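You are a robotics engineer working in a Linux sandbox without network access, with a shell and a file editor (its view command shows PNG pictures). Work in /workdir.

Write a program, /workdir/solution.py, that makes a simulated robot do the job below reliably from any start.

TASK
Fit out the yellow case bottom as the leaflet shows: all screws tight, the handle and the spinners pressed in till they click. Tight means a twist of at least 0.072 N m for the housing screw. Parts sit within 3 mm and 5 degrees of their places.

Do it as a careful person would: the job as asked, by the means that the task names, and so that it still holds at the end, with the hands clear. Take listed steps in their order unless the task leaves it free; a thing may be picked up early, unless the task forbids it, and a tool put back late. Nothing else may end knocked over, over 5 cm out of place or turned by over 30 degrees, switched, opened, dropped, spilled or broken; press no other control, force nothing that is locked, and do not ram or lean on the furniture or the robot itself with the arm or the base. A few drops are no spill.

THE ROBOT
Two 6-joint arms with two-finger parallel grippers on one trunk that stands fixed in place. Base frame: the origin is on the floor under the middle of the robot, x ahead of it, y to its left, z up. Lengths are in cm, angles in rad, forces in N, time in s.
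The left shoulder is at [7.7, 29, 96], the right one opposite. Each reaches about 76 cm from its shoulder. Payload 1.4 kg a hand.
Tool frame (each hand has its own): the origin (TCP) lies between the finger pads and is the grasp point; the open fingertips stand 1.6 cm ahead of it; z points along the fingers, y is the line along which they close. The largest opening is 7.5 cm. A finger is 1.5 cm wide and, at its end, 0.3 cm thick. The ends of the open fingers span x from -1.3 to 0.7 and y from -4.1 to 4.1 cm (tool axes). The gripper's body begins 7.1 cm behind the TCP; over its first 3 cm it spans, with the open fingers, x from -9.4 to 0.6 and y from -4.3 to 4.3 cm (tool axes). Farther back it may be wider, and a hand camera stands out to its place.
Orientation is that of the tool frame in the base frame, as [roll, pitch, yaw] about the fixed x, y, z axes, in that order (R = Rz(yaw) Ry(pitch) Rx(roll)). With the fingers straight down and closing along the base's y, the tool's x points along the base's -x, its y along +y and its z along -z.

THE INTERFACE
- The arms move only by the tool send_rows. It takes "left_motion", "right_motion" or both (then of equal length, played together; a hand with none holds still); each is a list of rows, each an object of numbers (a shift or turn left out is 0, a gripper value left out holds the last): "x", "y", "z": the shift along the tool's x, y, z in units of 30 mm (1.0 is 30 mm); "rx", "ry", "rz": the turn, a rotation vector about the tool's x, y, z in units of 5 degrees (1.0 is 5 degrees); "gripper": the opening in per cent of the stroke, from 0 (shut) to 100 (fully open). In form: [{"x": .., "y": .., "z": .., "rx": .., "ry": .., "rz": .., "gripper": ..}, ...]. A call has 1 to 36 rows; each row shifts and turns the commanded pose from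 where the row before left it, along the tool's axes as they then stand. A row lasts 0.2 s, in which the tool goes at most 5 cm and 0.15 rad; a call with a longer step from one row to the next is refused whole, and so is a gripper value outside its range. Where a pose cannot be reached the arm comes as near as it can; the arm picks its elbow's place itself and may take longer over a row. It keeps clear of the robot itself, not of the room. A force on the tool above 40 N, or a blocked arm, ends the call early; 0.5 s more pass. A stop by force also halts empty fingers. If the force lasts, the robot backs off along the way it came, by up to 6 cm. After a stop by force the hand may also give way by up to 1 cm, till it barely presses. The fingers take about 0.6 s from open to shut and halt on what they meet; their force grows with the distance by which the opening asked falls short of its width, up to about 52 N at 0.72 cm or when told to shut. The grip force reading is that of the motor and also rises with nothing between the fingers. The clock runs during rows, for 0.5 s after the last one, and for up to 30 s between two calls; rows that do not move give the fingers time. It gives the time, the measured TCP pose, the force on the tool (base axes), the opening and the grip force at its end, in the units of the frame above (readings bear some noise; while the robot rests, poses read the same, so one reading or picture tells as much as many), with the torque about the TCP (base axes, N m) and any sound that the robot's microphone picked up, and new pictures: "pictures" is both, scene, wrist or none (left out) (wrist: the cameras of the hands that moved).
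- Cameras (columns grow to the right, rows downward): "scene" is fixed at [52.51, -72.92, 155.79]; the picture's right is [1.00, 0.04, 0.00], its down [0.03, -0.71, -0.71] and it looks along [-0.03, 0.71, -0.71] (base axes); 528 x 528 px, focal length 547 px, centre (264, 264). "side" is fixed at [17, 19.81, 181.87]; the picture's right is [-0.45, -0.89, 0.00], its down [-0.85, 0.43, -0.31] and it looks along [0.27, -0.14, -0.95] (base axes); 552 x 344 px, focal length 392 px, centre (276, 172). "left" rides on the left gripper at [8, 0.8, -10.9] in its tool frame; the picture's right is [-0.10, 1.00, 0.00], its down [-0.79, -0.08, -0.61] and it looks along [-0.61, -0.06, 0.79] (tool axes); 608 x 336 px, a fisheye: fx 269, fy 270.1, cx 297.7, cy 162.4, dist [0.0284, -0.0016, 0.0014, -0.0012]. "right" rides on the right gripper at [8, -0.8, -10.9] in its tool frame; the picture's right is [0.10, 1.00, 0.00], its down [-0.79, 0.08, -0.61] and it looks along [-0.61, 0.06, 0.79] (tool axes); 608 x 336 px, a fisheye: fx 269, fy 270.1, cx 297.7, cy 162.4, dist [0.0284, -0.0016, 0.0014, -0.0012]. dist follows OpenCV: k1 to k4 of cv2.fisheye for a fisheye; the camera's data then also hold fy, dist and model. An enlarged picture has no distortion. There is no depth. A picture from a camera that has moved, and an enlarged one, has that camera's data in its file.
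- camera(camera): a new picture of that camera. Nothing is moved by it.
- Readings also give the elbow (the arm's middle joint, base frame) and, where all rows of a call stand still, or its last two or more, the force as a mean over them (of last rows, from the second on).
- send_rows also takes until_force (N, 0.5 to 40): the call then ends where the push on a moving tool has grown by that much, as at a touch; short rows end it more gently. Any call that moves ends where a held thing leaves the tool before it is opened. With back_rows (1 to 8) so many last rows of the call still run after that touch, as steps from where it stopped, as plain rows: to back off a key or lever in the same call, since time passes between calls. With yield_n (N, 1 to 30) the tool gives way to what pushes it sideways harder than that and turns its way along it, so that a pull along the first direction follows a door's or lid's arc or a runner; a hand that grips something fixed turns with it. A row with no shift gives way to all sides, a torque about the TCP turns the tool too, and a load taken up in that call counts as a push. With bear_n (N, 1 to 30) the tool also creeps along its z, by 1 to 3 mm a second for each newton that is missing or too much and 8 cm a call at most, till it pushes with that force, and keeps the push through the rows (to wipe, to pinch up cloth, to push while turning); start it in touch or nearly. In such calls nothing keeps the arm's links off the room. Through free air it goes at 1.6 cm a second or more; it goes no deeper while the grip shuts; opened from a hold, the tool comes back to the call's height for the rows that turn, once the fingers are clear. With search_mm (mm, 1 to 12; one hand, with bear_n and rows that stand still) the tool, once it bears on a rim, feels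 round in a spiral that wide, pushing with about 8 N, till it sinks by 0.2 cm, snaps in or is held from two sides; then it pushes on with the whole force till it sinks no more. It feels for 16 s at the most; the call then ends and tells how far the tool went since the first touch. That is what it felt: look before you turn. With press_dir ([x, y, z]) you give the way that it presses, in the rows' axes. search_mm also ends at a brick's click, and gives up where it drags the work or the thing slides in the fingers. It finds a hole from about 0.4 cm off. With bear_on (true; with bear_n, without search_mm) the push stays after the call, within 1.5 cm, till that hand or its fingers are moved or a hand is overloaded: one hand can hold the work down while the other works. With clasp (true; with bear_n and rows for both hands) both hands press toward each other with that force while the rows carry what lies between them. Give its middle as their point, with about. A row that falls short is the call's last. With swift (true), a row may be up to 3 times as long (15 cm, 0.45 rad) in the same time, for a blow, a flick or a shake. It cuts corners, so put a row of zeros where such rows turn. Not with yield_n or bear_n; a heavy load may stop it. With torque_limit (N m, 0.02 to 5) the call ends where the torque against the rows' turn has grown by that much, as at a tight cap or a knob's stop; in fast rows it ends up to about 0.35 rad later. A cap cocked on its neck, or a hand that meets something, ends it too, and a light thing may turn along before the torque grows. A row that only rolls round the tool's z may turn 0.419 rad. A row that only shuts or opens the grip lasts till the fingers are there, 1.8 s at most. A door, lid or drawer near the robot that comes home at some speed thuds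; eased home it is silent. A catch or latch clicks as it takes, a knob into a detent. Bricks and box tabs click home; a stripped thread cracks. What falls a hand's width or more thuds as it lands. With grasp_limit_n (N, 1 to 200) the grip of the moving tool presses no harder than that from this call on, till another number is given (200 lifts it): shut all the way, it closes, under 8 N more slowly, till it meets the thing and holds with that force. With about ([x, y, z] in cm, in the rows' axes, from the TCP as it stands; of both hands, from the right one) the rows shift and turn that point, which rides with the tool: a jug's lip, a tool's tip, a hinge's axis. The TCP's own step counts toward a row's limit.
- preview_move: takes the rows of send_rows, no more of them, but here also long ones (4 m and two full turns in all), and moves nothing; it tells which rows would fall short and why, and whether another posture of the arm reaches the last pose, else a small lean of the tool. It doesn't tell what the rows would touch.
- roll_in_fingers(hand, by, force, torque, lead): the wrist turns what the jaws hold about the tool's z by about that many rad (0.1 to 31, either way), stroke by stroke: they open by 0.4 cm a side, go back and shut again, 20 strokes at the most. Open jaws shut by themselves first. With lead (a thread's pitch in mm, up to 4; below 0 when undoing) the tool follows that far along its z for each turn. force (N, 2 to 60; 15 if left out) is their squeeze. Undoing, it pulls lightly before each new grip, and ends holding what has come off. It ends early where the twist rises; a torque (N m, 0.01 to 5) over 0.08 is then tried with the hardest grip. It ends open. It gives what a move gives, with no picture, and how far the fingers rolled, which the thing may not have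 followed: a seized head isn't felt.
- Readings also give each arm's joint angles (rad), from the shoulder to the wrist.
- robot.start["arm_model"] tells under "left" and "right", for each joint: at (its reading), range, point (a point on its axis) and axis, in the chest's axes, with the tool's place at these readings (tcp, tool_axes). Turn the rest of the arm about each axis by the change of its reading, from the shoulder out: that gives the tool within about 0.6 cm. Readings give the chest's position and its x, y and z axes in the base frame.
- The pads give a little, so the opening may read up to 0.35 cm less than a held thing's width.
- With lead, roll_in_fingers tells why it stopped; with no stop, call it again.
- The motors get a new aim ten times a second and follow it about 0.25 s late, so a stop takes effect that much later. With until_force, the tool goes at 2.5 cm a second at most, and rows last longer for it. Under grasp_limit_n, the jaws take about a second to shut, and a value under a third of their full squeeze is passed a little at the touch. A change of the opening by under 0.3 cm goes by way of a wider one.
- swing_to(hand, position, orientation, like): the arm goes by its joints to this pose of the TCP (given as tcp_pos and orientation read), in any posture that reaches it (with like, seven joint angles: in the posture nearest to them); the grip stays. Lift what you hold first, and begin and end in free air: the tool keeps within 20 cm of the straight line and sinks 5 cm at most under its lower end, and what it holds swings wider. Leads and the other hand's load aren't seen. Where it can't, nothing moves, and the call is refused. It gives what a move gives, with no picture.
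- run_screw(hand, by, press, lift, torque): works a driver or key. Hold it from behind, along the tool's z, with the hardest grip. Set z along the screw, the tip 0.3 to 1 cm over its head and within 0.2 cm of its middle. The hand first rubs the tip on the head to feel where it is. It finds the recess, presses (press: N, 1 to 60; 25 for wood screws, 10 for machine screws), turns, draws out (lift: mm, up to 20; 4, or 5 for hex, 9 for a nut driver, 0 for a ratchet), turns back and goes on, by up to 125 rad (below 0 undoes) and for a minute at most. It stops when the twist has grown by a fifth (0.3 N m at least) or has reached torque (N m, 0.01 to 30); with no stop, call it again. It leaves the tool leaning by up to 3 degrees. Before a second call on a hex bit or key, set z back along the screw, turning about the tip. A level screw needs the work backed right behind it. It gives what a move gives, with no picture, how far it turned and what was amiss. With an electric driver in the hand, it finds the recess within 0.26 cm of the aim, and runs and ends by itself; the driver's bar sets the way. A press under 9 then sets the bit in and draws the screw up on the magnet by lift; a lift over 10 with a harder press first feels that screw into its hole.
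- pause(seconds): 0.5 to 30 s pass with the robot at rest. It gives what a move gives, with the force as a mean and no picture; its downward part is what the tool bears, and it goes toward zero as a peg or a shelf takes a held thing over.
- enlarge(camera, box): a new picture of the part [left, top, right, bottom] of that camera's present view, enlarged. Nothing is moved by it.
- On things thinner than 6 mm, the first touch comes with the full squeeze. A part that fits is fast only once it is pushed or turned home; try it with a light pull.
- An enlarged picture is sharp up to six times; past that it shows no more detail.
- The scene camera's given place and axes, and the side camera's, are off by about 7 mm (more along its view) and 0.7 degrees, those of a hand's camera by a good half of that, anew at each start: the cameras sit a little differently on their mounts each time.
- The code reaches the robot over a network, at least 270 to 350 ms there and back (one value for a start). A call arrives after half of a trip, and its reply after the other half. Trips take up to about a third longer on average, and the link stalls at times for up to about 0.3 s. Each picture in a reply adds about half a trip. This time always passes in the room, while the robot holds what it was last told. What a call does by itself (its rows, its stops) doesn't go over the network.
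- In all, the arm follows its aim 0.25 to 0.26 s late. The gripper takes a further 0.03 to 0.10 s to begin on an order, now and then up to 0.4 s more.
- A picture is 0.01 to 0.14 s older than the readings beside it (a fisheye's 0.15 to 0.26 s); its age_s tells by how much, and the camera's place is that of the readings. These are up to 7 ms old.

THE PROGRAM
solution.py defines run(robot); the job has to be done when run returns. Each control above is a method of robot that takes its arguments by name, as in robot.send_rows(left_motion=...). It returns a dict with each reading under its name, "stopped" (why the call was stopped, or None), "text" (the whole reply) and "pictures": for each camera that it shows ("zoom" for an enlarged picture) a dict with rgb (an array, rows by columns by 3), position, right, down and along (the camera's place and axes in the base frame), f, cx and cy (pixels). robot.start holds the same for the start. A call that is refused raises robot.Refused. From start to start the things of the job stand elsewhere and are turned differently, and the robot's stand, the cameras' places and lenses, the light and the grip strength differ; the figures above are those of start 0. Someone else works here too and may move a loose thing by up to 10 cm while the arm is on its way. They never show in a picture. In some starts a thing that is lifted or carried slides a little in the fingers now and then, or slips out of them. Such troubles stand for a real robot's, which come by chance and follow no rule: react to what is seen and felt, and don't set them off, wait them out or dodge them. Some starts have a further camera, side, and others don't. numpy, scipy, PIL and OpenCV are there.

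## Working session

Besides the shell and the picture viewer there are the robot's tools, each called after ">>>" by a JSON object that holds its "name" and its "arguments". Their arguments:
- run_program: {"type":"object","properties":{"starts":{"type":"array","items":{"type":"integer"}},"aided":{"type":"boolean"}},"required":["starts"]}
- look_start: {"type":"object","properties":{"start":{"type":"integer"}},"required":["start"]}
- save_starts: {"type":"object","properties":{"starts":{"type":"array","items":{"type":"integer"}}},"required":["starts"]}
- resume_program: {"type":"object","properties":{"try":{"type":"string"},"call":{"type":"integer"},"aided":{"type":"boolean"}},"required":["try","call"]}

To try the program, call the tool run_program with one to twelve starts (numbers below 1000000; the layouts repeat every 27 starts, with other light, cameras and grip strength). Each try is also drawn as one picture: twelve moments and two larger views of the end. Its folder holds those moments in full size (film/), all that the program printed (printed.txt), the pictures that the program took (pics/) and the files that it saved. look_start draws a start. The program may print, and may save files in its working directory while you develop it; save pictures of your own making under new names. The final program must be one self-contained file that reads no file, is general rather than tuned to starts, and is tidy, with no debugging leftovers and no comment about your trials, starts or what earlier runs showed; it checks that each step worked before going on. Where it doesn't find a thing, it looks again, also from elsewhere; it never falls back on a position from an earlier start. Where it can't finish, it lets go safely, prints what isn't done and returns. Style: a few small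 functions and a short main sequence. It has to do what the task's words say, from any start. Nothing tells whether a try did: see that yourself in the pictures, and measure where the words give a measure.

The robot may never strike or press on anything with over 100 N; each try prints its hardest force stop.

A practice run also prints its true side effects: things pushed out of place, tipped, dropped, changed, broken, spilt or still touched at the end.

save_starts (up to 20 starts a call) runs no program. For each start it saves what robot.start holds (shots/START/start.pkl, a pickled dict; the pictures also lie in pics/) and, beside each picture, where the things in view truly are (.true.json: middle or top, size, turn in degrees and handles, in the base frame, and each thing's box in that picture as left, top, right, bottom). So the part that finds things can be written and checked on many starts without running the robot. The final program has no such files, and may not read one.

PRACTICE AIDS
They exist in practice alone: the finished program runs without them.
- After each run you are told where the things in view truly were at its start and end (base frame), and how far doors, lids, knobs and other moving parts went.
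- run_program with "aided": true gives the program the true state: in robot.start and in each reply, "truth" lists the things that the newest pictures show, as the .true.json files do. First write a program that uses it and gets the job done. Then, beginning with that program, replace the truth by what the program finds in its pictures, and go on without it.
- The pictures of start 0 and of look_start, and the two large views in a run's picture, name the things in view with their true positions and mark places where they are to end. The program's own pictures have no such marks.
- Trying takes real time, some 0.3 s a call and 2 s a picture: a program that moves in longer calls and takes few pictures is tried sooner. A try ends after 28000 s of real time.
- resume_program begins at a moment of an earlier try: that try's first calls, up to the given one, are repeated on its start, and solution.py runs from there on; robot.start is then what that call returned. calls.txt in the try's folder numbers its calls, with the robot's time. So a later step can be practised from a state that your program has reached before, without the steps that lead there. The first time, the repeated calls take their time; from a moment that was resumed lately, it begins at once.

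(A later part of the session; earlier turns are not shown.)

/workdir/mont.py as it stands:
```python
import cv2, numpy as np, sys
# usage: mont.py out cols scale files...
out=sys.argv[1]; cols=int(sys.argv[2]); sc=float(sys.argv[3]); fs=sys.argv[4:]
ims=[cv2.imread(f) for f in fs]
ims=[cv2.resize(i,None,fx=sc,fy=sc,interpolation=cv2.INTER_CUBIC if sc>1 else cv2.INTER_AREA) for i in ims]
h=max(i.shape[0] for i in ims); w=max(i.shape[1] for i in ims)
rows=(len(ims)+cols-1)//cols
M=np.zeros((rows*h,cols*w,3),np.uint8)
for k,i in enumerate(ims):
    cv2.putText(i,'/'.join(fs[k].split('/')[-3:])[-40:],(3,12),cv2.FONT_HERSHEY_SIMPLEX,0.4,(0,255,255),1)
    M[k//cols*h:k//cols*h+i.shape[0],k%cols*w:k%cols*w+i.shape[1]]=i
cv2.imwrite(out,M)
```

>>> {"name": "run_program", "arguments": {"starts": [108,109,110,111,112,114,115,117,120,121,129,133]}}

```text
start 108: the program ran to its end; ended at 4703 s after 1793 calls; force stops 0; side effects: none; picture: runs/045_start108/film.png
truly, at the start (base frame, cm): case bottom middle [54.6, 3.3, 76.6], turned -92.0 degrees; swivel bush middle [46.1, -20.1, 75.2], turned -87.0 degrees; swivel bush middle [46.3, -24.1, 75.2], turned -87.0 degrees; wheel housing middle [50.6, 28.9, 75.1], turned -95.0 degrees; wheel housing middle [49.1, 40.1, 75.1], turned 83.0 degrees; swivel bush middle [46.5, -28.1, 75.2], turned -87.0 degrees; wheel housing middle [61.0, 26.5, 75.1], turned -86.0 degrees; swivel bush middle [46.8, -32.1, 75.2], turned -87.0 degrees; wheel housing middle [66.4, 37.5, 75.1], turned 74.0 degrees; housing screw middle [36.6, -26.3, 75.2], turned -73.0 degrees; twin spinner middle [59.4, -24.4, 78.3], turned -121.0 degrees; housing screw middle [37.7, -30.1, 75.2], turned -73.0 degrees; twin spinner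 middle [54.7, -32.1, 78.3], turned -121.0 degrees; housing screw middle [38.9, -33.9, 75.2], turned -73.0 degrees; twin spinner middle [67.1, -29.1, 78.3], turned -121.0 degrees; housing screw middle [40.0, -37.8, 75.2], turned -73.0 degrees
truly, at the end (base frame, cm): case bottom middle [54.6, 2.0, 76.6], turned -79.0 degrees; swivel bush middle [51.0, -12.2, 80.6], turned -80.0 degrees; swivel bush middle [58.2, 16.2, 80.6], turned -43.0 degrees; wheel housing middle [63.0, -8.5, 79.9], turned -79.0 degrees; wheel housing middle [58.5, 14.8, 79.9], turned 101.0 degrees; swivel bush middle [46.0, 13.9, 80.6], turned -7.0 degrees; wheel housing middle [50.8, -10.8, 79.9], turned -79.0 degrees; swivel bush middle [63.2, -9.9, 80.6], turned -43.0 degrees; wheel housing middle [46.3, 12.4, 79.9], turned 101.0 degrees; housing screw middle [58.9, 12.4, 78.9], turned -154.0 degrees; twin spinner middle [45.8, 15.2, 83.6], turned 101.0 degrees; twin spinner middle [58.0, 17.5, 83.6], turned 101.0 degrees; housing screw middle [50.3, -8.4, 78.9], turned 171.0 degrees; twin spinner middle [51.3, -13.5, 83.6], turned -79.0 degrees; housing screw middle [46.7, 10.0, 78.9], turned -122.0 degrees; twin spinner middle [63.5, -11.3, 83.6], turned -79.0 degrees
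Fitted: housing 1
Fitted: housing 2
Setback with a housing: the housing isn't where it was
Fitted: housing 3
Fitted: housing 4
Fitted: screw 1
Fitted: screw 2
Fitted: screw 3
Fitted: screw 4
Fitted: handle 1
Fitted: bush 1
Fitted: bush 2
Fitted: bush 3
Fitted: bush 4
Setback with a spinner: stopped in row 13 (left hand): the held thing left the tool; the commanded pose is now the measured one
Setback with a spinner: the left hand doesn't get to its place
Setback with a spinner: the spinner isn't between the fingers
Setback with a spinner: the right hand doesn't get to its place
Setback with a spinner: the right hand doesn't get to its place
Setback with a spinner: the spinner isn't where it was
Setback with a spinner: the spinner doesn't go in
Fitted: spinner 1
Fitted: spinner 2
Fitted: spinner 3
Fitted: spinner 4
Done: housings, screws, handle, bushes and spinners are fitted.

start 109: the program ran to its end; ended at 3603 s after 1526 calls; force stops 0; side effects: none; picture: runs/045_start109/film.png
truly, at the start (base frame, cm): case bottom middle [57.4, 1.7, 76.6], turned -91.0 degrees; swivel bush middle [46.6, -19.9, 75.2], turned -86.0 degrees; swivel bush middle [46.9, -23.9, 75.2], turned -86.0 degrees; wheel housing middle [49.6, 27.5, 75.1], turned -90.0 degrees; wheel housing middle [53.4, 39.5, 75.1], turned 103.0 degrees; swivel bush middle [47.2, -27.9, 75.2], turned -86.0 degrees; wheel housing middle [59.4, 25.0, 75.1], turned -90.0 degrees; swivel bush middle [47.5, -31.8, 75.2], turned -86.0 degrees; wheel housing middle [71.5, 34.3, 75.1], turned 77.0 degrees; twin spinner middle [56.9, -26.5, 78.3], turned -107.0 degrees; housing screw middle [38.8, -26.4, 75.2], turned -104.0 degrees; twin spinner middle [54.2, -35.1, 78.3],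 turned -107.0 degrees; housing screw middle [37.9, -30.3, 75.2], turned -104.0 degrees; twin spinner middle [65.5, -29.2, 78.3], turned -107.0 degrees; housing screw middle [36.9, -34.2, 75.2], turned -104.0 degrees; twin spinner middle [62.8, -37.8, 78.3], turned -107.0 degrees
truly, at the end (base frame, cm): case bottom middle [54.8, 3.2, 76.6], turned -91.0 degrees; swivel bush middle [61.2, 16.4, 80.6], turned -67.0 degrees; swivel bush middle [48.3, -9.9, 80.6], turned -94.0 degrees; wheel housing middle [48.8, 15.2, 79.9], turned 89.0 degrees; wheel housing middle [61.2, 14.9, 79.9], turned 89.0 degrees; swivel bush middle [60.8, -10.3, 80.6], turned -78.0 degrees; wheel housing middle [60.8, -8.8, 79.9], turned -91.0 degrees; swivel bush middle [48.8, 16.6, 80.6], turned -73.0 degrees; wheel housing middle [48.4, -8.5, 79.9], turned -92.0 degrees; housing screw middle [61.2, 12.5, 78.9], turned 173.0 degrees; twin spinner middle [48.8, 18.0, 83.6], turned 89.0 degrees; housing screw middle [48.8, 12.7, 78.9], turned 132.0 degrees; twin spinner middle [61.3, 17.7, 83.6], turned 89.0 degrees; housing screw middle [60.8, -6.3, 78.9], turned -140.0 degrees; twin spinner middle [48.3, -11.3, 83.6], turned -91.0 degrees; housing screw middle [48.4, -6.1, 78.9], turned 176.0 degrees
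Fitted: housing 1
Fitted: housing 2
Fitted: housing 3
Fitted: housing 4
Fitted: screw 1
Fitted: screw 2
Fitted: screw 3
Fitted: screw 4
Fitted: handle 1
Setback with a bush: the bush isn't between the fingers
Fitted: bush 1
Fitted: bush 2
Fitted: bush 3
Fitted: bush 4
Fitted: spinner 1
Fitted: spinner 2
Fitted: spinner 3
Fitted: spinner 4
Done: housings, screws, handle, bushes and spinners are fitted.

start 110: the program ran to its end; ended at 3514 s after 1463 calls; force stops 0; side effects: none; picture: runs/045_start110/film.png
truly, at the start (base frame, cm): case bottom middle [56.5, 3.6, 76.6], turned -90.0 degrees; swivel bush middle [46.0, -17.5, 75.2], turned -92.0 degrees; swivel bush middle [45.8, -21.5, 75.2], turned -92.0 degrees; wheel housing middle [50.7, 28.7, 75.1], turned -88.0 degrees; wheel housing middle [51.7, 39.4, 75.1], turned 94.0 degrees; swivel bush middle [45.7, -25.5, 75.2], turned -92.0 degrees; wheel housing middle [64.1, 30.8, 75.1], turned -101.0 degrees; swivel bush middle [45.5, -29.5, 75.2], turned -92.0 degrees; wheel housing middle [75.4, 35.3, 75.1], turned 61.0 degrees; twin spinner middle [55.9, -29.4, 78.3], turned -97.0 degrees; twin spinner middle [54.8, -38.3, 78.3], turned -97.0 degrees; twin spinner middle [64.9, -30.6, 78.3], turned -97.0 degrees; twin spinner middle [63.7, -39.5, 78.3], turned -97.0 degrees; grab handle middle [39.9, 27.6, 75.6], turned -116.0 degrees; cross screwdriver middle [38.3, 0.2, 75.5], turned -86.0 degrees; screw rack middle [37.5, -21.2, 74.6], turned -99.0 degrees
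truly, at the end (base frame, cm): case bottom middle [53.3, 4.1, 76.6], turned -91.0 degrees; swivel bush middle [47.2, 17.5, 80.6], turned -111.0 degrees; swivel bush middle [59.7, 17.3, 80.6], turned -25.0 degrees; wheel housing middle [47.2, 16.1, 79.9], turned 89.0 degrees; wheel housing middle [59.7, 15.8, 79.9], turned 89.0 degrees; swivel bush middle [46.8, -9.0, 80.6], turned -41.0 degrees; wheel housing middle [59.3, -7.8, 79.9], turned -91.0 degrees; swivel bush middle [59.3, -9.3, 80.6], turned -87.0 degrees; wheel housing middle [46.9, -7.5, 79.9], turned -91.0 degrees; housing screw middle [59.6, 13.4, 78.9], turned 163.0 degrees; twin spinner middle [47.3, 18.9, 83.6], turned 88.0 degrees; housing screw middle [47.2, 13.6, 78.9], turned 171.0 degrees; twin spinner middle [59.7, 18.6, 83.6], turned 89.0 degrees; housing screw middle [46.9, -5.2, 78.9], turned 144.0 degrees; twin spinner middle [46.8, -10.3, 83.6], turned -91.0 degrees; housing screw middle [59.3, -5.4, 78.9], turned 130.0 degrees
Fitted: housing 1
Fitted: housing 2
Setback with a housing: stopped in row 8 (right hand): the held thing left the tool; the commanded pose is now the measured one
Fitted: housing 3
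Fitted: housing 4
Fitted: screw 1
Fitted: screw 2
Fitted: screw 3
Fitted: screw 4
Fitted: handle 1
Fitted: bush 1
Fitted: bush 2
Fitted: bush 3
Fitted: bush 4
Fitted: spinner 1
Setback with a spinner: stopped in row 9 (right hand): the held thing left the tool; the commanded pose is now the measured one
Fitted: spinner 2
Fitted: spinner 3
Fitted: spinner 4
Done: housings, screws, handle, bushes and spinners are fitted.

start 111: the program ran to its end; ended at 3679 s after 1537 calls; force stops 0; side effects: none; picture: runs/045_start111/film.png
truly, at the start (base frame, cm): case bottom middle [55.2, 2.4, 76.6], turned -83.0 degrees; swivel bush middle [47.0, -21.2, 75.2], turned -90.0 degrees; swivel bush middle [47.0, -25.2, 75.2], turned -90.0 degrees; wheel housing middle [51.7, 29.5, 75.1], turned -98.0 degrees; wheel housing middle [52.8, 40.4, 75.1], turned 94.0 degrees; swivel bush middle [47.0, -29.2, 75.2], turned -90.0 degrees; wheel housing middle [62.0, 29.2, 75.1], turned -84.0 degrees; swivel bush middle [47.0, -33.2, 75.2], turned -90.0 degrees; wheel housing middle [74.8, 30.0, 75.1], turned 100.0 degrees; housing screw middle [39.7, -21.9, 75.2], turned -101.0 degrees; twin spinner middle [58.6, -25.0, 78.3], turned -123.0 degrees; housing screw middle [38.9, -25.8, 75.2], turned -101.0 degrees; twin spinner middle [53.7, -32.6, 78.3], turned -123.0 degrees; housing screw middle [38.2, -29.7, 75.2], turned -101.0 degrees; twin spinner middle [66.2, -29.8, 78.3], turned -123.0 degrees; housing screw middle [37.4, -33.6, 75.2], turned -101.0 degrees
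truly, at the end (base frame, cm): case bottom middle [54.4, 2.4, 76.6], turned -84.0 degrees; swivel bush middle [46.7, 14.9, 80.6], turned -48.0 degrees; swivel bush middle [59.0, 16.3, 80.6], turned -52.0 degrees; wheel housing middle [46.9, 13.4, 79.9], turned 96.0 degrees; wheel housing middle [59.2, 14.8, 79.9], turned 96.0 degrees; swivel bush middle [62.1, -10.1, 80.6], turned -47.0 degrees; wheel housing middle [62.0, -8.7, 79.9], turned -84.0 degrees; swivel bush middle [49.7, -11.4, 80.6], turned -48.0 degrees; wheel housing middle [49.6, -10.0, 79.9], turned -84.0 degrees; housing screw middle [59.5, 12.4, 78.9], turned 113.0 degrees; twin spinner middle [45.6, 14.1, 83.6], turned -143.0 degrees; twin spinner middle [58.9, 17.6, 83.6], turned 96.0 degrees; housing screw middle [49.3, -7.7, 78.9], turned 159.0 degrees; twin spinner middle [49.9, -12.8, 83.6], turned -83.0 degrees; housing screw middle [47.2, 11.0, 78.9], turned 136.0 degrees; twin spinner middle [62.3, -11.4, 83.6], turned -84.0 degrees
Setback with a housing: stopped in row 8 (left hand): the held thing left the tool; the commanded pose is now the measured one
Fitted: housing 1
Fitted: housing 2
Fitted: housing 3
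Setback with a housing: stopped in row 8 (left hand): the held thing left the tool; the commanded pose is now the measured one
Fitted: housing 4
Fitted: screw 1
Fitted: screw 2
Fitted: screw 3
Fitted: screw 4
Setback with a handle: the handle isn't where it was
Fitted: handle 1
Fitted: bush 1
Fitted: bush 2
Fitted: bush 3
Fitted: bush 4
Fitted: spinner 1
Fitted: spinner 2
Fitted: spinner 3
Fitted: spinner 4
Done: housings, screws, handle, bushes and spinners are fitted.

start 112: the program ran to its end; ended at 3671 s after 1490 calls; force stops 0; side effects: none; picture: runs/045_start112/film.png
truly, at the start (base frame, cm): case bottom middle [56.1, 3.3, 76.6], turned -93.0 degrees; swivel bush middle [47.8, -18.7, 75.2], turned -91.0 degrees; swivel bush middle [47.7, -22.7, 75.2], turned -91.0 degrees; wheel housing middle [50.0, 30.6, 75.1], turned -120.0 degrees; wheel housing middle [54.3, 41.8, 75.1], turned 105.0 degrees; swivel bush middle [47.6, -26.7, 75.2], turned -91.0 degrees; wheel housing middle [59.8, 26.6, 75.1], turned -93.0 degrees; swivel bush middle [47.5, -30.7, 75.2], turned -91.0 degrees; wheel housing middle [68.6, 37.4, 75.1], turned 113.0 degrees; housing screw middle [40.3, -24.7, 75.2], turned -101.0 degrees; twin spinner middle [53.7, -26.3, 78.3], turned -83.0 degrees; housing screw middle [39.5, -28.6, 75.2], turned -101.0 degrees; twin spinner middle [54.7, -35.3, 78.3], turned -83.0 degrees; housing screw middle [38.8, -32.5, 75.2], turned -101.0 degrees; twin spinner middle [62.6, -25.3, 78.3], turned -83.0 degrees; housing screw middle [38.0, -36.4, 75.2], turned -101.0 degrees
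truly, at the end (base frame, cm): case bottom middle [53.6, 4.8, 76.6], turned -92.0 degrees; swivel bush middle [60.2, 17.8, 80.6], turned -56.0 degrees; swivel bush middle [47.9, 18.4, 80.6], turned -48.0 degrees; wheel housing middle [59.4, -7.2, 79.9], turned -92.0 degrees; wheel housing middle [60.2, 16.4, 79.9], turned 88.0 degrees; swivel bush middle [46.8, -8.3, 80.6], turned -80.0 degrees; wheel housing middle [46.9, -6.8, 79.9], turned -92.0 degrees; swivel bush middle [59.3, -8.6, 80.6], turned -93.0 degrees; wheel housing middle [47.9, 16.9, 79.9], turned 88.0 degrees; housing screw middle [60.1, 14.0, 78.9], turned -162.0 degrees; twin spinner middle [60.3, 19.2, 83.6], turned 87.0 degrees; housing screw middle [47.7, 14.4, 78.9], turned 179.0 degrees; twin spinner middle [48.0, 19.7, 83.6], turned 88.0 degrees; twin spinner middle [59.3, -10.0, 83.6], turned -92.0 degrees; housing screw middle [47.0, -4.4, 78.9], turned -168.0 degrees; twin spinner middle [46.8, -9.6, 83.6], turned -92.0 degrees
Setback with a housing: the housing isn't where it was
Fitted: housing 1
Fitted: housing 2
Fitted: housing 3
Fitted: housing 4
Setback with a screw: stopped in row 11 (left hand): the held thing left the tool; the commanded pose is now the measured one
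Fitted: screw 1
Fitted: screw 2
Fitted: screw 3
Fitted: screw 4
Fitted: handle 1
Fitted: bush 1
Fitted: bush 2
Fitted: bush 3
Fitted: bush 4
Fitted: spinner 1
Fitted: spinner 2
Fitted: spinner 3
Fitted: spinner 4
Done: housings, screws, handle, bushes and spinners are fitted.

start 114: the program ran to its end; ended at 3528 s after 1414 calls; force stops 0; side effects: none; picture: runs/045_start114/film.png
truly, at the start (base frame, cm): case bottom middle [54.7, 2.8, 76.6], turned -92.0 degrees; swivel bush middle [46.3, -20.8, 75.2], turned -90.0 degrees; swivel bush middle [46.3, -24.8, 75.2], turned -90.0 degrees; wheel housing middle [53.9, 28.2, 75.1], turned -78.0 degrees; wheel housing middle [49.3, 39.7, 75.1], turned 71.0 degrees; swivel bush middle [46.3, -28.8, 75.2], turned -90.0 degrees; wheel housing middle [63.0, 27.0, 75.1], turned -90.0 degrees; swivel bush middle [46.3, -32.8, 75.2], turned -90.0 degrees; wheel housing middle [62.0, 38.6, 75.1], turned 112.0 degrees; housing screw middle [39.6, -22.1, 75.2], turned -96.0 degrees; twin spinner middle [53.3, -24.4, 78.3], turned -96.0 degrees; housing screw middle [39.1, -26.1, 75.2], turned -96.0 degrees; twin spinner middle [52.3, -33.3, 78.3], turned -96.0 degrees; housing screw middle [38.7, -30.0, 75.2], turned -96.0 degrees; twin spinner middle [62.2, -25.3, 78.3], turned -96.0 degrees; housing screw middle [38.2, -34.0, 75.2], turned -96.0 degrees
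truly, at the end (base frame, cm): case bottom middle [53.5, 1.1, 76.6], turned -81.0 degrees; swivel bush middle [49.5, -13.0, 80.6], turned -45.0 degrees; swivel bush middle [57.4, 15.2, 80.6], turned -9.0 degrees; wheel housing middle [61.5, -9.6, 79.9], turned -81.0 degrees; wheel housing middle [57.6, 13.8, 79.9], turned 99.0 degrees; swivel bush middle [45.2, 13.3, 80.6], turned -13.0 degrees; wheel housing middle [49.3, -11.6, 79.9], turned -81.0 degrees; swivel bush middle [61.7, -11.0, 80.6], turned -65.0 degrees; wheel housing middle [45.5, 11.8, 79.9], turned 99.0 degrees; housing screw middle [58.0, 11.4, 78.9], turned 116.0 degrees; twin spinner middle [45.0, 14.6, 83.6], turned 99.0 degrees; housing screw middle [45.8, 9.4, 78.9], turned -158.0 degrees; twin spinner middle [57.2, 16.6, 83.6], turned 99.0 degrees; twin spinner middle [49.7, -14.3, 83.6], turned -81.0 degrees; housing screw middle [48.9, -9.2, 78.9], turned 137.0 degrees; twin spinner middle [62.0, -12.3, 83.6], turned -80.0 degrees
Fitted: housing 1
Setback with a housing: the housing isn't where it was
Fitted: housing 2
Fitted: housing 3
Fitted: housing 4
Fitted: screw 1
Fitted: screw 2
Fitted: screw 3
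Fitted: screw 4
Fitted: handle 1
Fitted: bush 1
Fitted: bush 2
Fitted: bush 3
Fitted: bush 4
Fitted: spinner 1
Fitted: spinner 2
Fitted: spinner 3
Fitted: spinner 4
Done: housings, screws, handle, bushes and spinners are fitted.

start 115: the program ran to its end; ended at 3805 s after 1609 calls; force stops 0; side effects: none; picture: runs/045_start115/film.png
truly, at the start (base frame, cm): case bottom middle [56.7, 4.1, 76.6], turned -94.0 degrees; swivel bush middle [47.0, -21.3, 75.2], turned -85.0 degrees; swivel bush middle [47.3, -25.3, 75.2], turned -85.0 degrees; wheel housing middle [53.6, 28.4, 75.1], turned -96.0 degrees; wheel housing middle [51.9, 39.5, 75.1], turned 92.0 degrees; swivel bush middle [47.6, -29.3, 75.2], turned -85.0 degrees; wheel housing middle [63.9, 30.8, 75.1], turned -83.0 degrees; swivel bush middle [47.9, -33.3, 75.2], turned -85.0 degrees; wheel housing middle [76.6, 33.6, 75.1], turned 126.0 degrees; housing screw middle [39.2, -23.3, 75.2], turned -82.0 degrees; twin spinner middle [57.0, -28.3, 78.3], turned -104.0 degrees; housing screw middle [39.8, -27.3, 75.2], turned -82.0 degrees; twin spinner middle [54.7, -37.0, 78.3], turned -104.0 degrees; housing screw middle [40.3, -31.2, 75.2], turned -82.0 degrees; twin spinner middle [65.7, -30.6, 78.3], turned -104.0 degrees; housing screw middle [40.9, -35.2, 75.2], turned -82.0 degrees
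truly, at the end (base frame, cm): case bottom middle [55.2, 5.4, 76.6], turned -95.0 degrees; swivel bush middle [62.4, 18.2, 80.6], turned -38.0 degrees; swivel bush middle [50.2, 19.1, 80.6], turned -29.0 degrees; wheel housing middle [50.1, 17.7, 79.9], turned 85.0 degrees; wheel housing middle [62.3, 16.7, 79.9], turned 85.0 degrees; swivel bush middle [60.4, -8.3, 80.6], turned 31.0 degrees; wheel housing middle [60.5, -6.8, 79.9], turned -95.0 degrees; swivel bush middle [47.9, -7.3, 80.6], turned -76.0 degrees; wheel housing middle [48.0, -5.8, 79.9], turned -95.0 degrees; housing screw middle [62.2, 14.3, 78.9], turned -179.0 degrees; twin spinner middle [50.3, 20.5, 83.6], turned 86.0 degrees; housing screw middle [48.3, -3.5, 78.9], turned -167.0 degrees; twin spinner middle [62.6, 19.5, 83.6], turned 85.0 degrees; twin spinner middle [47.8, -8.6, 83.6], turned -95.0 degrees; housing screw middle [49.8, 15.3, 78.9], turned 141.0 degrees; twin spinner middle [60.3, -9.6, 83.6], turned -95.0 degrees
Fitted: housing 1
Setback with a housing: the housing doesn't go home
Fitted: housing 2
Fitted: housing 3
Fitted: housing 4
Fitted: screw 1
Fitted: screw 2
Fitted: screw 3
Fitted: screw 4
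Fitted: handle 1
Setback with a bush: the bush isn't between the fingers
Fitted: bush 1
Fitted: bush 2
Setback with a bush: stopped in row 8 (right hand): the held thing left the tool; the commanded pose is now the measured one
Setback with a bush: the bush doesn't go home
Fitted: bush 3
Fitted: bush 4
Fitted: spinner 1
Fitted: spinner 2
Fitted: spinner 3
Fitted: spinner 4
Done: housings, screws, handle, bushes and spinners are fitted.

start 117: the program ran to its end; ended at 3515 s after 1444 calls; force stops 0; side effects: none; picture: runs/045_start117/film.png
truly, at the start (base frame, cm): case bottom middle [54.6, -9.5, 76.6], turned -95.0 degrees; swivel bush middle [49.9, -31.5, 75.2], turned -84.0 degrees; swivel bush middle [50.3, -35.5, 75.2], turned -84.0 degrees; wheel housing middle [50.9, 17.1, 75.1], turned -103.0 degrees; wheel housing middle [48.7, 27.2, 75.1], turned 101.0 degrees; swivel bush middle [50.7, -39.5, 75.2], turned -84.0 degrees; wheel housing middle [62.1, 15.2, 75.1], turned -120.0 degrees; swivel bush middle [51.1, -43.5, 75.2], turned -84.0 degrees; wheel housing middle [58.5, 28.8, 75.1], turned 102.0 degrees; housing screw middle [38.0, -35.5, 75.2], turned -99.0 degrees; twin spinner middle [57.1, -36.1, 78.3], turned -92.0 degrees; housing screw middle [37.4, -39.5, 75.2], turned -99.0 degrees; twin spinner middle [56.8, -45.1, 78.3], turned -92.0 degrees; housing screw middle [36.8, -43.4, 75.2], turned -99.0 degrees; twin spinner middle [66.1, -36.4, 78.3], turned -92.0 degrees; housing screw middle [36.2, -47.4, 75.2], turned -99.0 degrees
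truly, at the end (base frame, cm): case bottom middle [51.9, -10.7, 76.6], turned -94.0 degrees; swivel bush middle [57.1, -24.4, 80.6], turned -136.0 degrees; swivel bush middle [59.0, 2.1, 80.6], turned -62.0 degrees; wheel housing middle [57.2, -22.9, 79.9], turned -94.0 degrees; wheel housing middle [58.9, 0.7, 79.9], turned 86.0 degrees; swivel bush middle [46.6, 3.0, 80.6], turned -75.0 degrees; wheel housing middle [44.8, -22.1, 79.9], turned -94.0 degrees; swivel bush middle [44.7, -23.6, 80.6], turned -58.0 degrees; wheel housing middle [46.5, 1.5, 79.9], turned 86.0 degrees; housing screw middle [46.4, -0.9, 78.9], turned -171.0 degrees; twin spinner middle [59.1, 3.5, 83.6], turned 86.0 degrees; twin spinner middle [46.8, 4.3, 83.6], turned 85.0 degrees; housing screw middle [45.1, -19.7, 78.9], turned -152.0 degrees; twin spinner middle [57.0, -25.7, 83.6], turned -94.0 degrees; twin spinner middle [44.7, -24.9, 83.6], turned -94.0 degrees; grab handle middle [51.9, -10.7, 79.7], turned -94.0 degrees
Fitted: housing 1
Setback with a housing: the housing isn't where it was
Fitted: housing 2
Fitted: housing 3
Setback with a housing: the housing isn't where it was
Fitted: housing 4
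Fitted: screw 1
Fitted: screw 2
Fitted: screw 3
Fitted: screw 4
Fitted: handle 1
Fitted: bush 1
Fitted: bush 2
Fitted: bush 3
Fitted: bush 4
Fitted: spinner 1
Fitted: spinner 2
Fitted: spinner 3
Fitted: spinner 4
Done: housings, screws, handle, bushes and spinners are fitted.

start 120: the program ran to its end; ended at 3403 s after 1406 calls; force stops 0; side effects: none; picture: runs/045_start120/film.png
truly, at the start (base frame, cm): case bottom middle [55.2, 2.3, 76.6], turned -93.0 degrees; swivel bush middle [45.9, -20.6, 75.2], turned -89.0 degrees; swivel bush middle [45.9, -24.6, 75.2], turned -89.0 degrees; wheel housing middle [50.5, 29.6, 75.1], turned -121.0 degrees; wheel housing middle [53.7, 42.0, 75.1], turned 58.0 degrees; swivel bush middle [46.0, -28.6, 75.2], turned -89.0 degrees; wheel housing middle [71.5, 28.7, 75.1], turned -102.0 degrees; swivel bush middle [46.0, -32.6, 75.2], turned -89.0 degrees; wheel housing middle [70.9, 39.1, 75.1], turned 115.0 degrees; twin spinner middle [56.4, -27.5, 78.3], turned -110.0 degrees; twin spinner middle [53.2, -36.0, 78.3], turned -110.0 degrees; twin spinner middle [64.8, -30.6, 78.3], turned -110.0 degrees; housing screw middle [39.9, -32.7, 75.2], turned -95.0 degrees; twin spinner middle [61.7, -39.1, 78.3], turned -110.0 degrees; grab handle middle [38.0, 30.4, 75.6], turned -101.0 degrees; cross screwdriver middle [38.2, 4.6, 75.5], turned -82.0 degrees
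truly, at the end (base frame, cm): case bottom middle [51.9, 1.9, 76.6], turned -89.0 degrees; swivel bush middle [45.5, 15.1, 80.6], turned -71.0 degrees; swivel bush middle [57.8, 15.3, 80.6], turned -50.0 degrees; wheel housing middle [45.5, 13.6, 79.9], turned 91.0 degrees; wheel housing middle [57.9, 13.9, 79.9], turned 91.0 degrees; swivel bush middle [58.3, -11.3, 80.6], turned -53.0 degrees; wheel housing middle [58.3, -9.8, 79.9], turned -89.0 degrees; swivel bush middle [45.8, -11.5, 80.6], turned -59.0 degrees; wheel housing middle [45.8, -10.1, 79.9], turned -89.0 degrees; housing screw middle [57.9, 11.4, 78.9], turned 158.0 degrees; twin spinner middle [45.4, 16.4, 83.6], turned 91.0 degrees; housing screw middle [45.8, -7.6, 78.9], turned -176.0 degrees; twin spinner middle [57.8, 16.7, 83.6], turned 91.0 degrees; twin spinner middle [45.9, -12.9, 83.6], turned -89.0 degrees; housing screw middle [45.5, 11.2, 78.9], turned -147.0 degrees; twin spinner middle [58.4, -12.6, 83.6], turned -89.0 degrees
Fitted: housing 1
Fitted: housing 2
Fitted: housing 3
Fitted: housing 4
Fitted: screw 1
Fitted: screw 2
Fitted: screw 3
Fitted: screw 4
Fitted: handle 1
Fitted: bush 1
Fitted: bush 2
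Fitted: bush 3
Fitted: bush 4
Fitted: spinner 1
Fitted: spinner 2
Fitted: spinner 3
Fitted: spinner 4
Done: housings, screws, handle, bushes and spinners are fitted.

start 121: the program ran to its end; ended at 3536 s after 1442 calls; force stops 0; side effects: none; picture: runs/045_start121/film.png
truly, at the start (base frame, cm): case bottom middle [55.7, 1.4, 76.6], turned -92.0 degrees; swivel bush middle [46.6, -19.5, 75.2], turned -88.0 degrees; swivel bush middle [46.7, -23.5, 75.2], turned -88.0 degrees; wheel housing middle [54.9, 27.5, 75.1], turned -84.0 degrees; wheel housing middle [49.2, 38.5, 75.1], turned 126.0 degrees; swivel bush middle [46.8, -27.5, 75.2], turned -88.0 degrees; wheel housing middle [67.1, 28.6, 75.1], turned -89.0 degrees; swivel bush middle [46.9, -31.5, 75.2], turned -88.0 degrees; wheel housing middle [68.3, 37.8, 75.1], turned 92.0 degrees; twin spinner middle [56.6, -21.9, 78.3], turned -112.0 degrees; twin spinner middle [53.3, -30.2, 78.3], turned -112.0 degrees; twin spinner middle [65.0, -25.2, 78.3], turned -112.0 degrees; twin spinner middle [61.6, -33.6, 78.3], turned -112.0 degrees; grab handle middle [36.8, 29.1, 75.6], turned -87.0 degrees; screw rack middle [37.7, -26.8, 74.6], turned -97.0 degrees; cross screwdriver middle [37.4, -1.2, 75.5], turned -88.0 degrees
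truly, at the end (base frame, cm): case bottom middle [52.5, 0.8, 76.6], turned -93.0 degrees; swivel bush middle [45.5, -12.1, 80.6], turned -178.0 degrees; swivel bush middle [59.4, 13.8, 80.6], turned -9.0 degrees; wheel housing middle [58.0, -11.3, 79.9], turned -93.0 degrees; wheel housing middle [59.3, 12.3, 79.9], turned 87.0 degrees; swivel bush middle [47.0, 14.4, 80.6], turned -39.0 degrees; wheel housing middle [45.6, -10.6, 79.9], turned -94.0 degrees; swivel bush middle [58.0, -12.7, 80.6], turned -60.0 degrees; wheel housing middle [47.0, 12.9, 79.9], turned 87.0 degrees; housing screw middle [59.2, 9.9, 78.9], turned 159.0 degrees; twin spinner middle [47.1, 15.7, 83.6], turned 87.0 degrees; housing screw middle [45.8, -8.2, 78.9], turned 124.0 degrees; twin spinner middle [59.5, 15.1, 83.6], turned 87.0 degrees; housing screw middle [58.1, -8.9, 78.9], turned -169.0 degrees; twin spinner middle [45.4, -13.4, 83.6], turned -94.0 degrees; housing screw middle [46.8, 10.5, 78.9], turned 171.0 degrees
Fitted: housing 1
Fitted: housing 2
Fitted: housing 3
Fitted: housing 4
Fitted: screw 1
Fitted: screw 2
Fitted: screw 3
Fitted: screw 4
Fitted: handle 1
Fitted: bush 1
Fitted: bush 2
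Fitted: bush 3
Fitted: bush 4
Fitted: spinner 1
Fitted: spinner 2
Fitted: spinner 3
Fitted: spinner 4
Done: housings, screws, handle, bushes and spinners are fitted.

start 129: the program ran to its end; ended at 3386 s after 1431 calls; force stops 0; side effects: none; picture: runs/045_start129/film.png
truly, at the start (base frame, cm): case bottom middle [56.1, 3.3, 76.6], turned -88.0 degrees; swivel bush middle [47.0, -22.4, 75.2], turned -93.0 degrees; swivel bush middle [46.8, -26.4, 75.2], turned -93.0 degrees; wheel housing middle [53.7, 27.4, 75.1], turned -78.0 degrees; wheel housing middle [48.1, 37.9, 75.1], turned 81.0 degrees; swivel bush middle [46.6, -30.4, 75.2], turned -93.0 degrees; wheel housing middle [63.6, 26.2, 75.1], turned -91.0 degrees; swivel bush middle [46.4, -34.4, 75.2], turned -93.0 degrees; wheel housing middle [65.5, 40.6, 75.1], turned 72.0 degrees; housing screw middle [38.7, -17.1, 75.2], turned -81.0 degrees; twin spinner middle [54.6, -22.5, 78.3], turned -100.0 degrees; housing screw middle [39.4, -21.0, 75.2], turned -81.0 degrees; twin spinner middle [52.9, -31.3, 78.3], turned -100.0 degrees; housing screw middle [40.0, -25.0, 75.2], turned -81.0 degrees; twin spinner middle [63.4, -24.1, 78.3], turned -100.0 degrees; housing screw middle [40.6, -28.9, 75.2], turned -81.0 degrees
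truly, at the end (base frame, cm): case bottom middle [53.6, 3.7, 76.6], turned -88.0 degrees; swivel bush middle [59.3, 17.2, 80.6], turned -52.0 degrees; swivel bush middle [60.2, -9.4, 80.6], turned -36.0 degrees; wheel housing middle [47.0, 15.4, 79.9], turned 92.0 degrees; wheel housing middle [59.3, 15.8, 79.9], turned 92.0 degrees; swivel bush middle [47.7, -9.8, 80.6], turned -99.0 degrees; wheel housing middle [60.2, -7.9, 79.9], turned -88.0 degrees; swivel bush middle [46.9, 16.9, 80.6], turned -63.0 degrees; wheel housing middle [47.7, -8.3, 79.9], turned -88.0 degrees; housing screw middle [59.4, 13.4, 78.9], turned 143.0 degrees; twin spinner middle [46.9, 18.2, 83.6], turned 92.0 degrees; housing screw middle [60.1, -5.4, 78.9], turned -138.0 degrees; twin spinner middle [59.2, 18.6, 83.6], turned 92.0 degrees; housing screw middle [47.7, -5.9, 78.9], turned -138.0 degrees; twin spinner middle [47.8, -11.1, 83.6], turned -88.0 degrees; housing screw middle [47.0, 12.9, 78.9], turned -161.0 degrees
Fitted: housing 1
Fitted: housing 2
Setback with a housing: the housing isn't where it was
Fitted: housing 3
Fitted: housing 4
Fitted: screw 1
Fitted: screw 2
Fitted: screw 3
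Fitted: screw 4
Fitted: handle 1
Fitted: bush 1
Fitted: bush 2
Fitted: bush 3
Fitted: bush 4
Fitted: spinner 1
Fitted: spinner 2
Fitted: spinner 3
Fitted: spinner 4
Done: housings, screws, handle, bushes and spinners are fitted.

start 133: the program ran to its end; ended at 3193 s after 1250 calls; force stops 0; side effects: none; picture: runs/045_start133/film.png
truly, at the start (base frame, cm): case bottom middle [48.7, 27.9, 76.6], turned -90.0 degrees; swivel bush middle [39.0, 3.9, 75.2], turned -78.0 degrees; swivel bush middle [39.8, 0.0, 75.2], turned -78.0 degrees; wheel housing middle [48.1, 51.8, 75.1], turned -78.0 degrees; wheel housing middle [45.3, 62.1, 75.1], turned 105.0 degrees; swivel bush middle [40.7, -3.9, 75.2], turned -78.0 degrees; wheel housing middle [56.2, 50.6, 75.1], turned -90.0 degrees; swivel bush middle [41.5, -7.8, 75.2], turned -78.0 degrees; wheel housing middle [70.1, 53.6, 75.1], turned 88.0 degrees; housing screw middle [33.1, 9.7, 75.2], turned -94.0 degrees; twin spinner middle [50.9, -6.3, 78.3], turned -56.0 degrees; housing screw middle [32.8, 5.7, 75.2], turned -94.0 degrees; twin spinner middle [55.9, -13.8, 78.3], turned -56.0 degrees; housing screw middle [32.5, 1.7, 75.2], turned -94.0 degrees; twin spinner middle [58.4, -1.3, 78.3], turned -56.0 degrees; housing screw middle [32.2, -2.2, 75.2], turned -94.0 degrees
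truly, at the end (base frame, cm): case bottom middle [49.6, 27.3, 76.6], turned -91.0 degrees; swivel bush middle [56.0, 40.6, 80.6], turned -9.0 degrees; swivel bush middle [43.5, 40.7, 80.6], turned -19.0 degrees; wheel housing middle [56.0, 39.1, 79.9], turned 89.0 degrees; wheel housing middle [43.6, 39.3, 79.9], turned 89.0 degrees; swivel bush middle [55.6, 14.1, 80.6], turned -66.0 degrees; wheel housing middle [55.6, 15.5, 79.9], turned -91.0 degrees; swivel bush middle [43.2, 14.2, 80.6], turned -37.0 degrees; wheel housing middle [43.2, 15.7, 79.9], turned -91.0 degrees; twin spinner middle [56.0, 41.9, 83.6], turned 90.0 degrees; twin spinner middle [58.1, -10.7, 77.8], turned 85.0 degrees; twin spinner middle [43.6, 42.1, 83.6], turned 90.0 degrees; twin spinner middle [63.8, -8.7, 78.4], turned -45.0 degrees; grab handle middle [49.6, 27.3, 79.7], turned 89.0 degrees; cross screwdriver middle [34.0, 28.1, 75.5], turned -91.0 degrees
Fitted: housing 1
Fitted: housing 2
Setback with a housing: the housing isn't where it was
Fitted: housing 3
Setback with a housing: the housing doesn't go home
Fitted: housing 4
Fitted: screw 1
Fitted: screw 2
Fitted: screw 3
Fitted: screw 4
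Fitted: handle 1
Fitted: bush 1
Fitted: bush 2
Fitted: bush 3
Fitted: bush 4
Fitted: spinner 1
Fitted: spinner 2
Setback with a spinner: stopped in row 9 (right hand): the held thing left the tool; the commanded pose is now the measured one
Setback with a spinner: the right hand doesn't get to its place
Setback with a spinner: the spinner rack isn't where it was
Setback with a spinner: the spinner rack is not to be found
Setback with a spinner: the spinner rack is not to be found
Setback with a spinner: the spinner rack isn't where it was
Setback with a spinner: the spinner rack is not to be found
Not done: a spinner could not be fitted. Still to fit: {'housing': 0, 'handle': 0, 'screw': 0, 'bush': 0, 'spinner': 2}
```

```bash
cd /workdir; for d in runs/045_start*; do echo $d $(stat -c %y $d/film.png | cut -c12-19) $(stat -c %y $d/pics/$(ls $d/pics | sort -n | tail -1) | cut -c12-19); done; cat runs/045_start133/printed.txt | tail -12 | cut -c1-120; grep -n -i "left the tool" runs/045_start133/calls.txt | tail -3 | cut -c1-200; tail -3 runs/045_start133/calls.txt | cut -c1-200; ls runs/045_start133/pics/*.png | sort -t/ -k4 -n | tail -75 | xargs -n1 basename | tr '\n' ' '; python3 mont.py pics/m.png 4 0.7 $(ls runs/045_start133/pics/*.png | sort -t/ -k4 -n | tail -72 | awk 'NR<=24 && NR%2==0')
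```

```text
runs/045_start108 00:00:00 00:00:00
runs/045_start109 00:00:00 00:00:00
runs/045_start110 00:00:00 00:00:00
runs/045_start111 00:00:00 00:00:00
runs/045_start112 00:00:00 00:00:00
runs/045_start114 00:00:00 00:00:00
runs/045_start115 00:00:00 00:00:00
runs/045_start117 00:00:00 00:00:00
runs/045_start120 00:00:00 00:00:00
runs/045_start121 00:00:00 00:00:00
runs/045_start129 00:00:00 00:00:00
runs/045_start133 00:00:00 00:00:00
Fitted: bush 3
Fitted: bush 4
Fitted: spinner 1
Fitted: spinner 2
Setback with a spinner: stopped in row 9 (right hand): the held thing left the tool; the commanded pose is now the measu
Setback with a spinner: the right hand doesn't get to its place
Setback with a spinner: the spinner rack isn't where it was
Setback with a spinner: the spinner rack is not to be found
Setback with a spinner: the spinner rack is not to be found
Setback with a spinner: the spinner rack isn't where it was
Setback with a spinner: the spinner rack is not to be found
Not done: a spinner could not be fitted. Still to fit: {'housing': 0, 'handle': 0, 'screw': 0, 'bush': 0, 'spinner': 2}
1248 3189.9 s send_rows
1249 3191.0 s swing_to
1250 3192.5 s send_rows
1090_zoom.png 1092_zoom.png 1102_zoom.png 1104_zoom.png 1106_zoom.png 1115_zoom.png 1119_zoom.png 1129_zoom.png 1131_zoom.png 1133_zoom.png 1142_zoom.png 1145_zoom.png 1147_zoom.png 1158_zoom.png 1160_zoom.png 1170_zoom.png 1174_zoom.png 1176_zoom.png 1194_zoom.png 1196_zoom.png 1207_zoom.png 1209_zoom.png 1211_zoom.png 1213_zoom.png 1220_zoom.png 1221_zoom.png 1223_right.png 1225_right.png 1227_right.png 1229_right.png 1231_right.png 1233_right.png 1235_right.png 1237_right.png 1239_right.png 1241_right.png 1243_right.png 1245_right.png 1247_right.png 1249_right.png 1251_right.png 1253_right.png 1255_right.png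 1257_right.png 1259_right.png 1261_right.png 1263_right.png 1265_right.png 1267_right.png 1269_right.png 1271_right.png 1273_right.png 1275_right.png 1277_right.png 1279_right.png 1281_right.png 1283_right.png 1286_right.png 1288_right.png 1290_right.png 1292_right.png 1294_zoom.png 1295_zoom.png 1297_right.png 1299_right.png 1301_right.png 1303_right.png 1305_right.png 1307_right.png 1309_right.png 1311_right.png 1313_right.png 1315_right.png 1317_right.png 1319_right.png 
```

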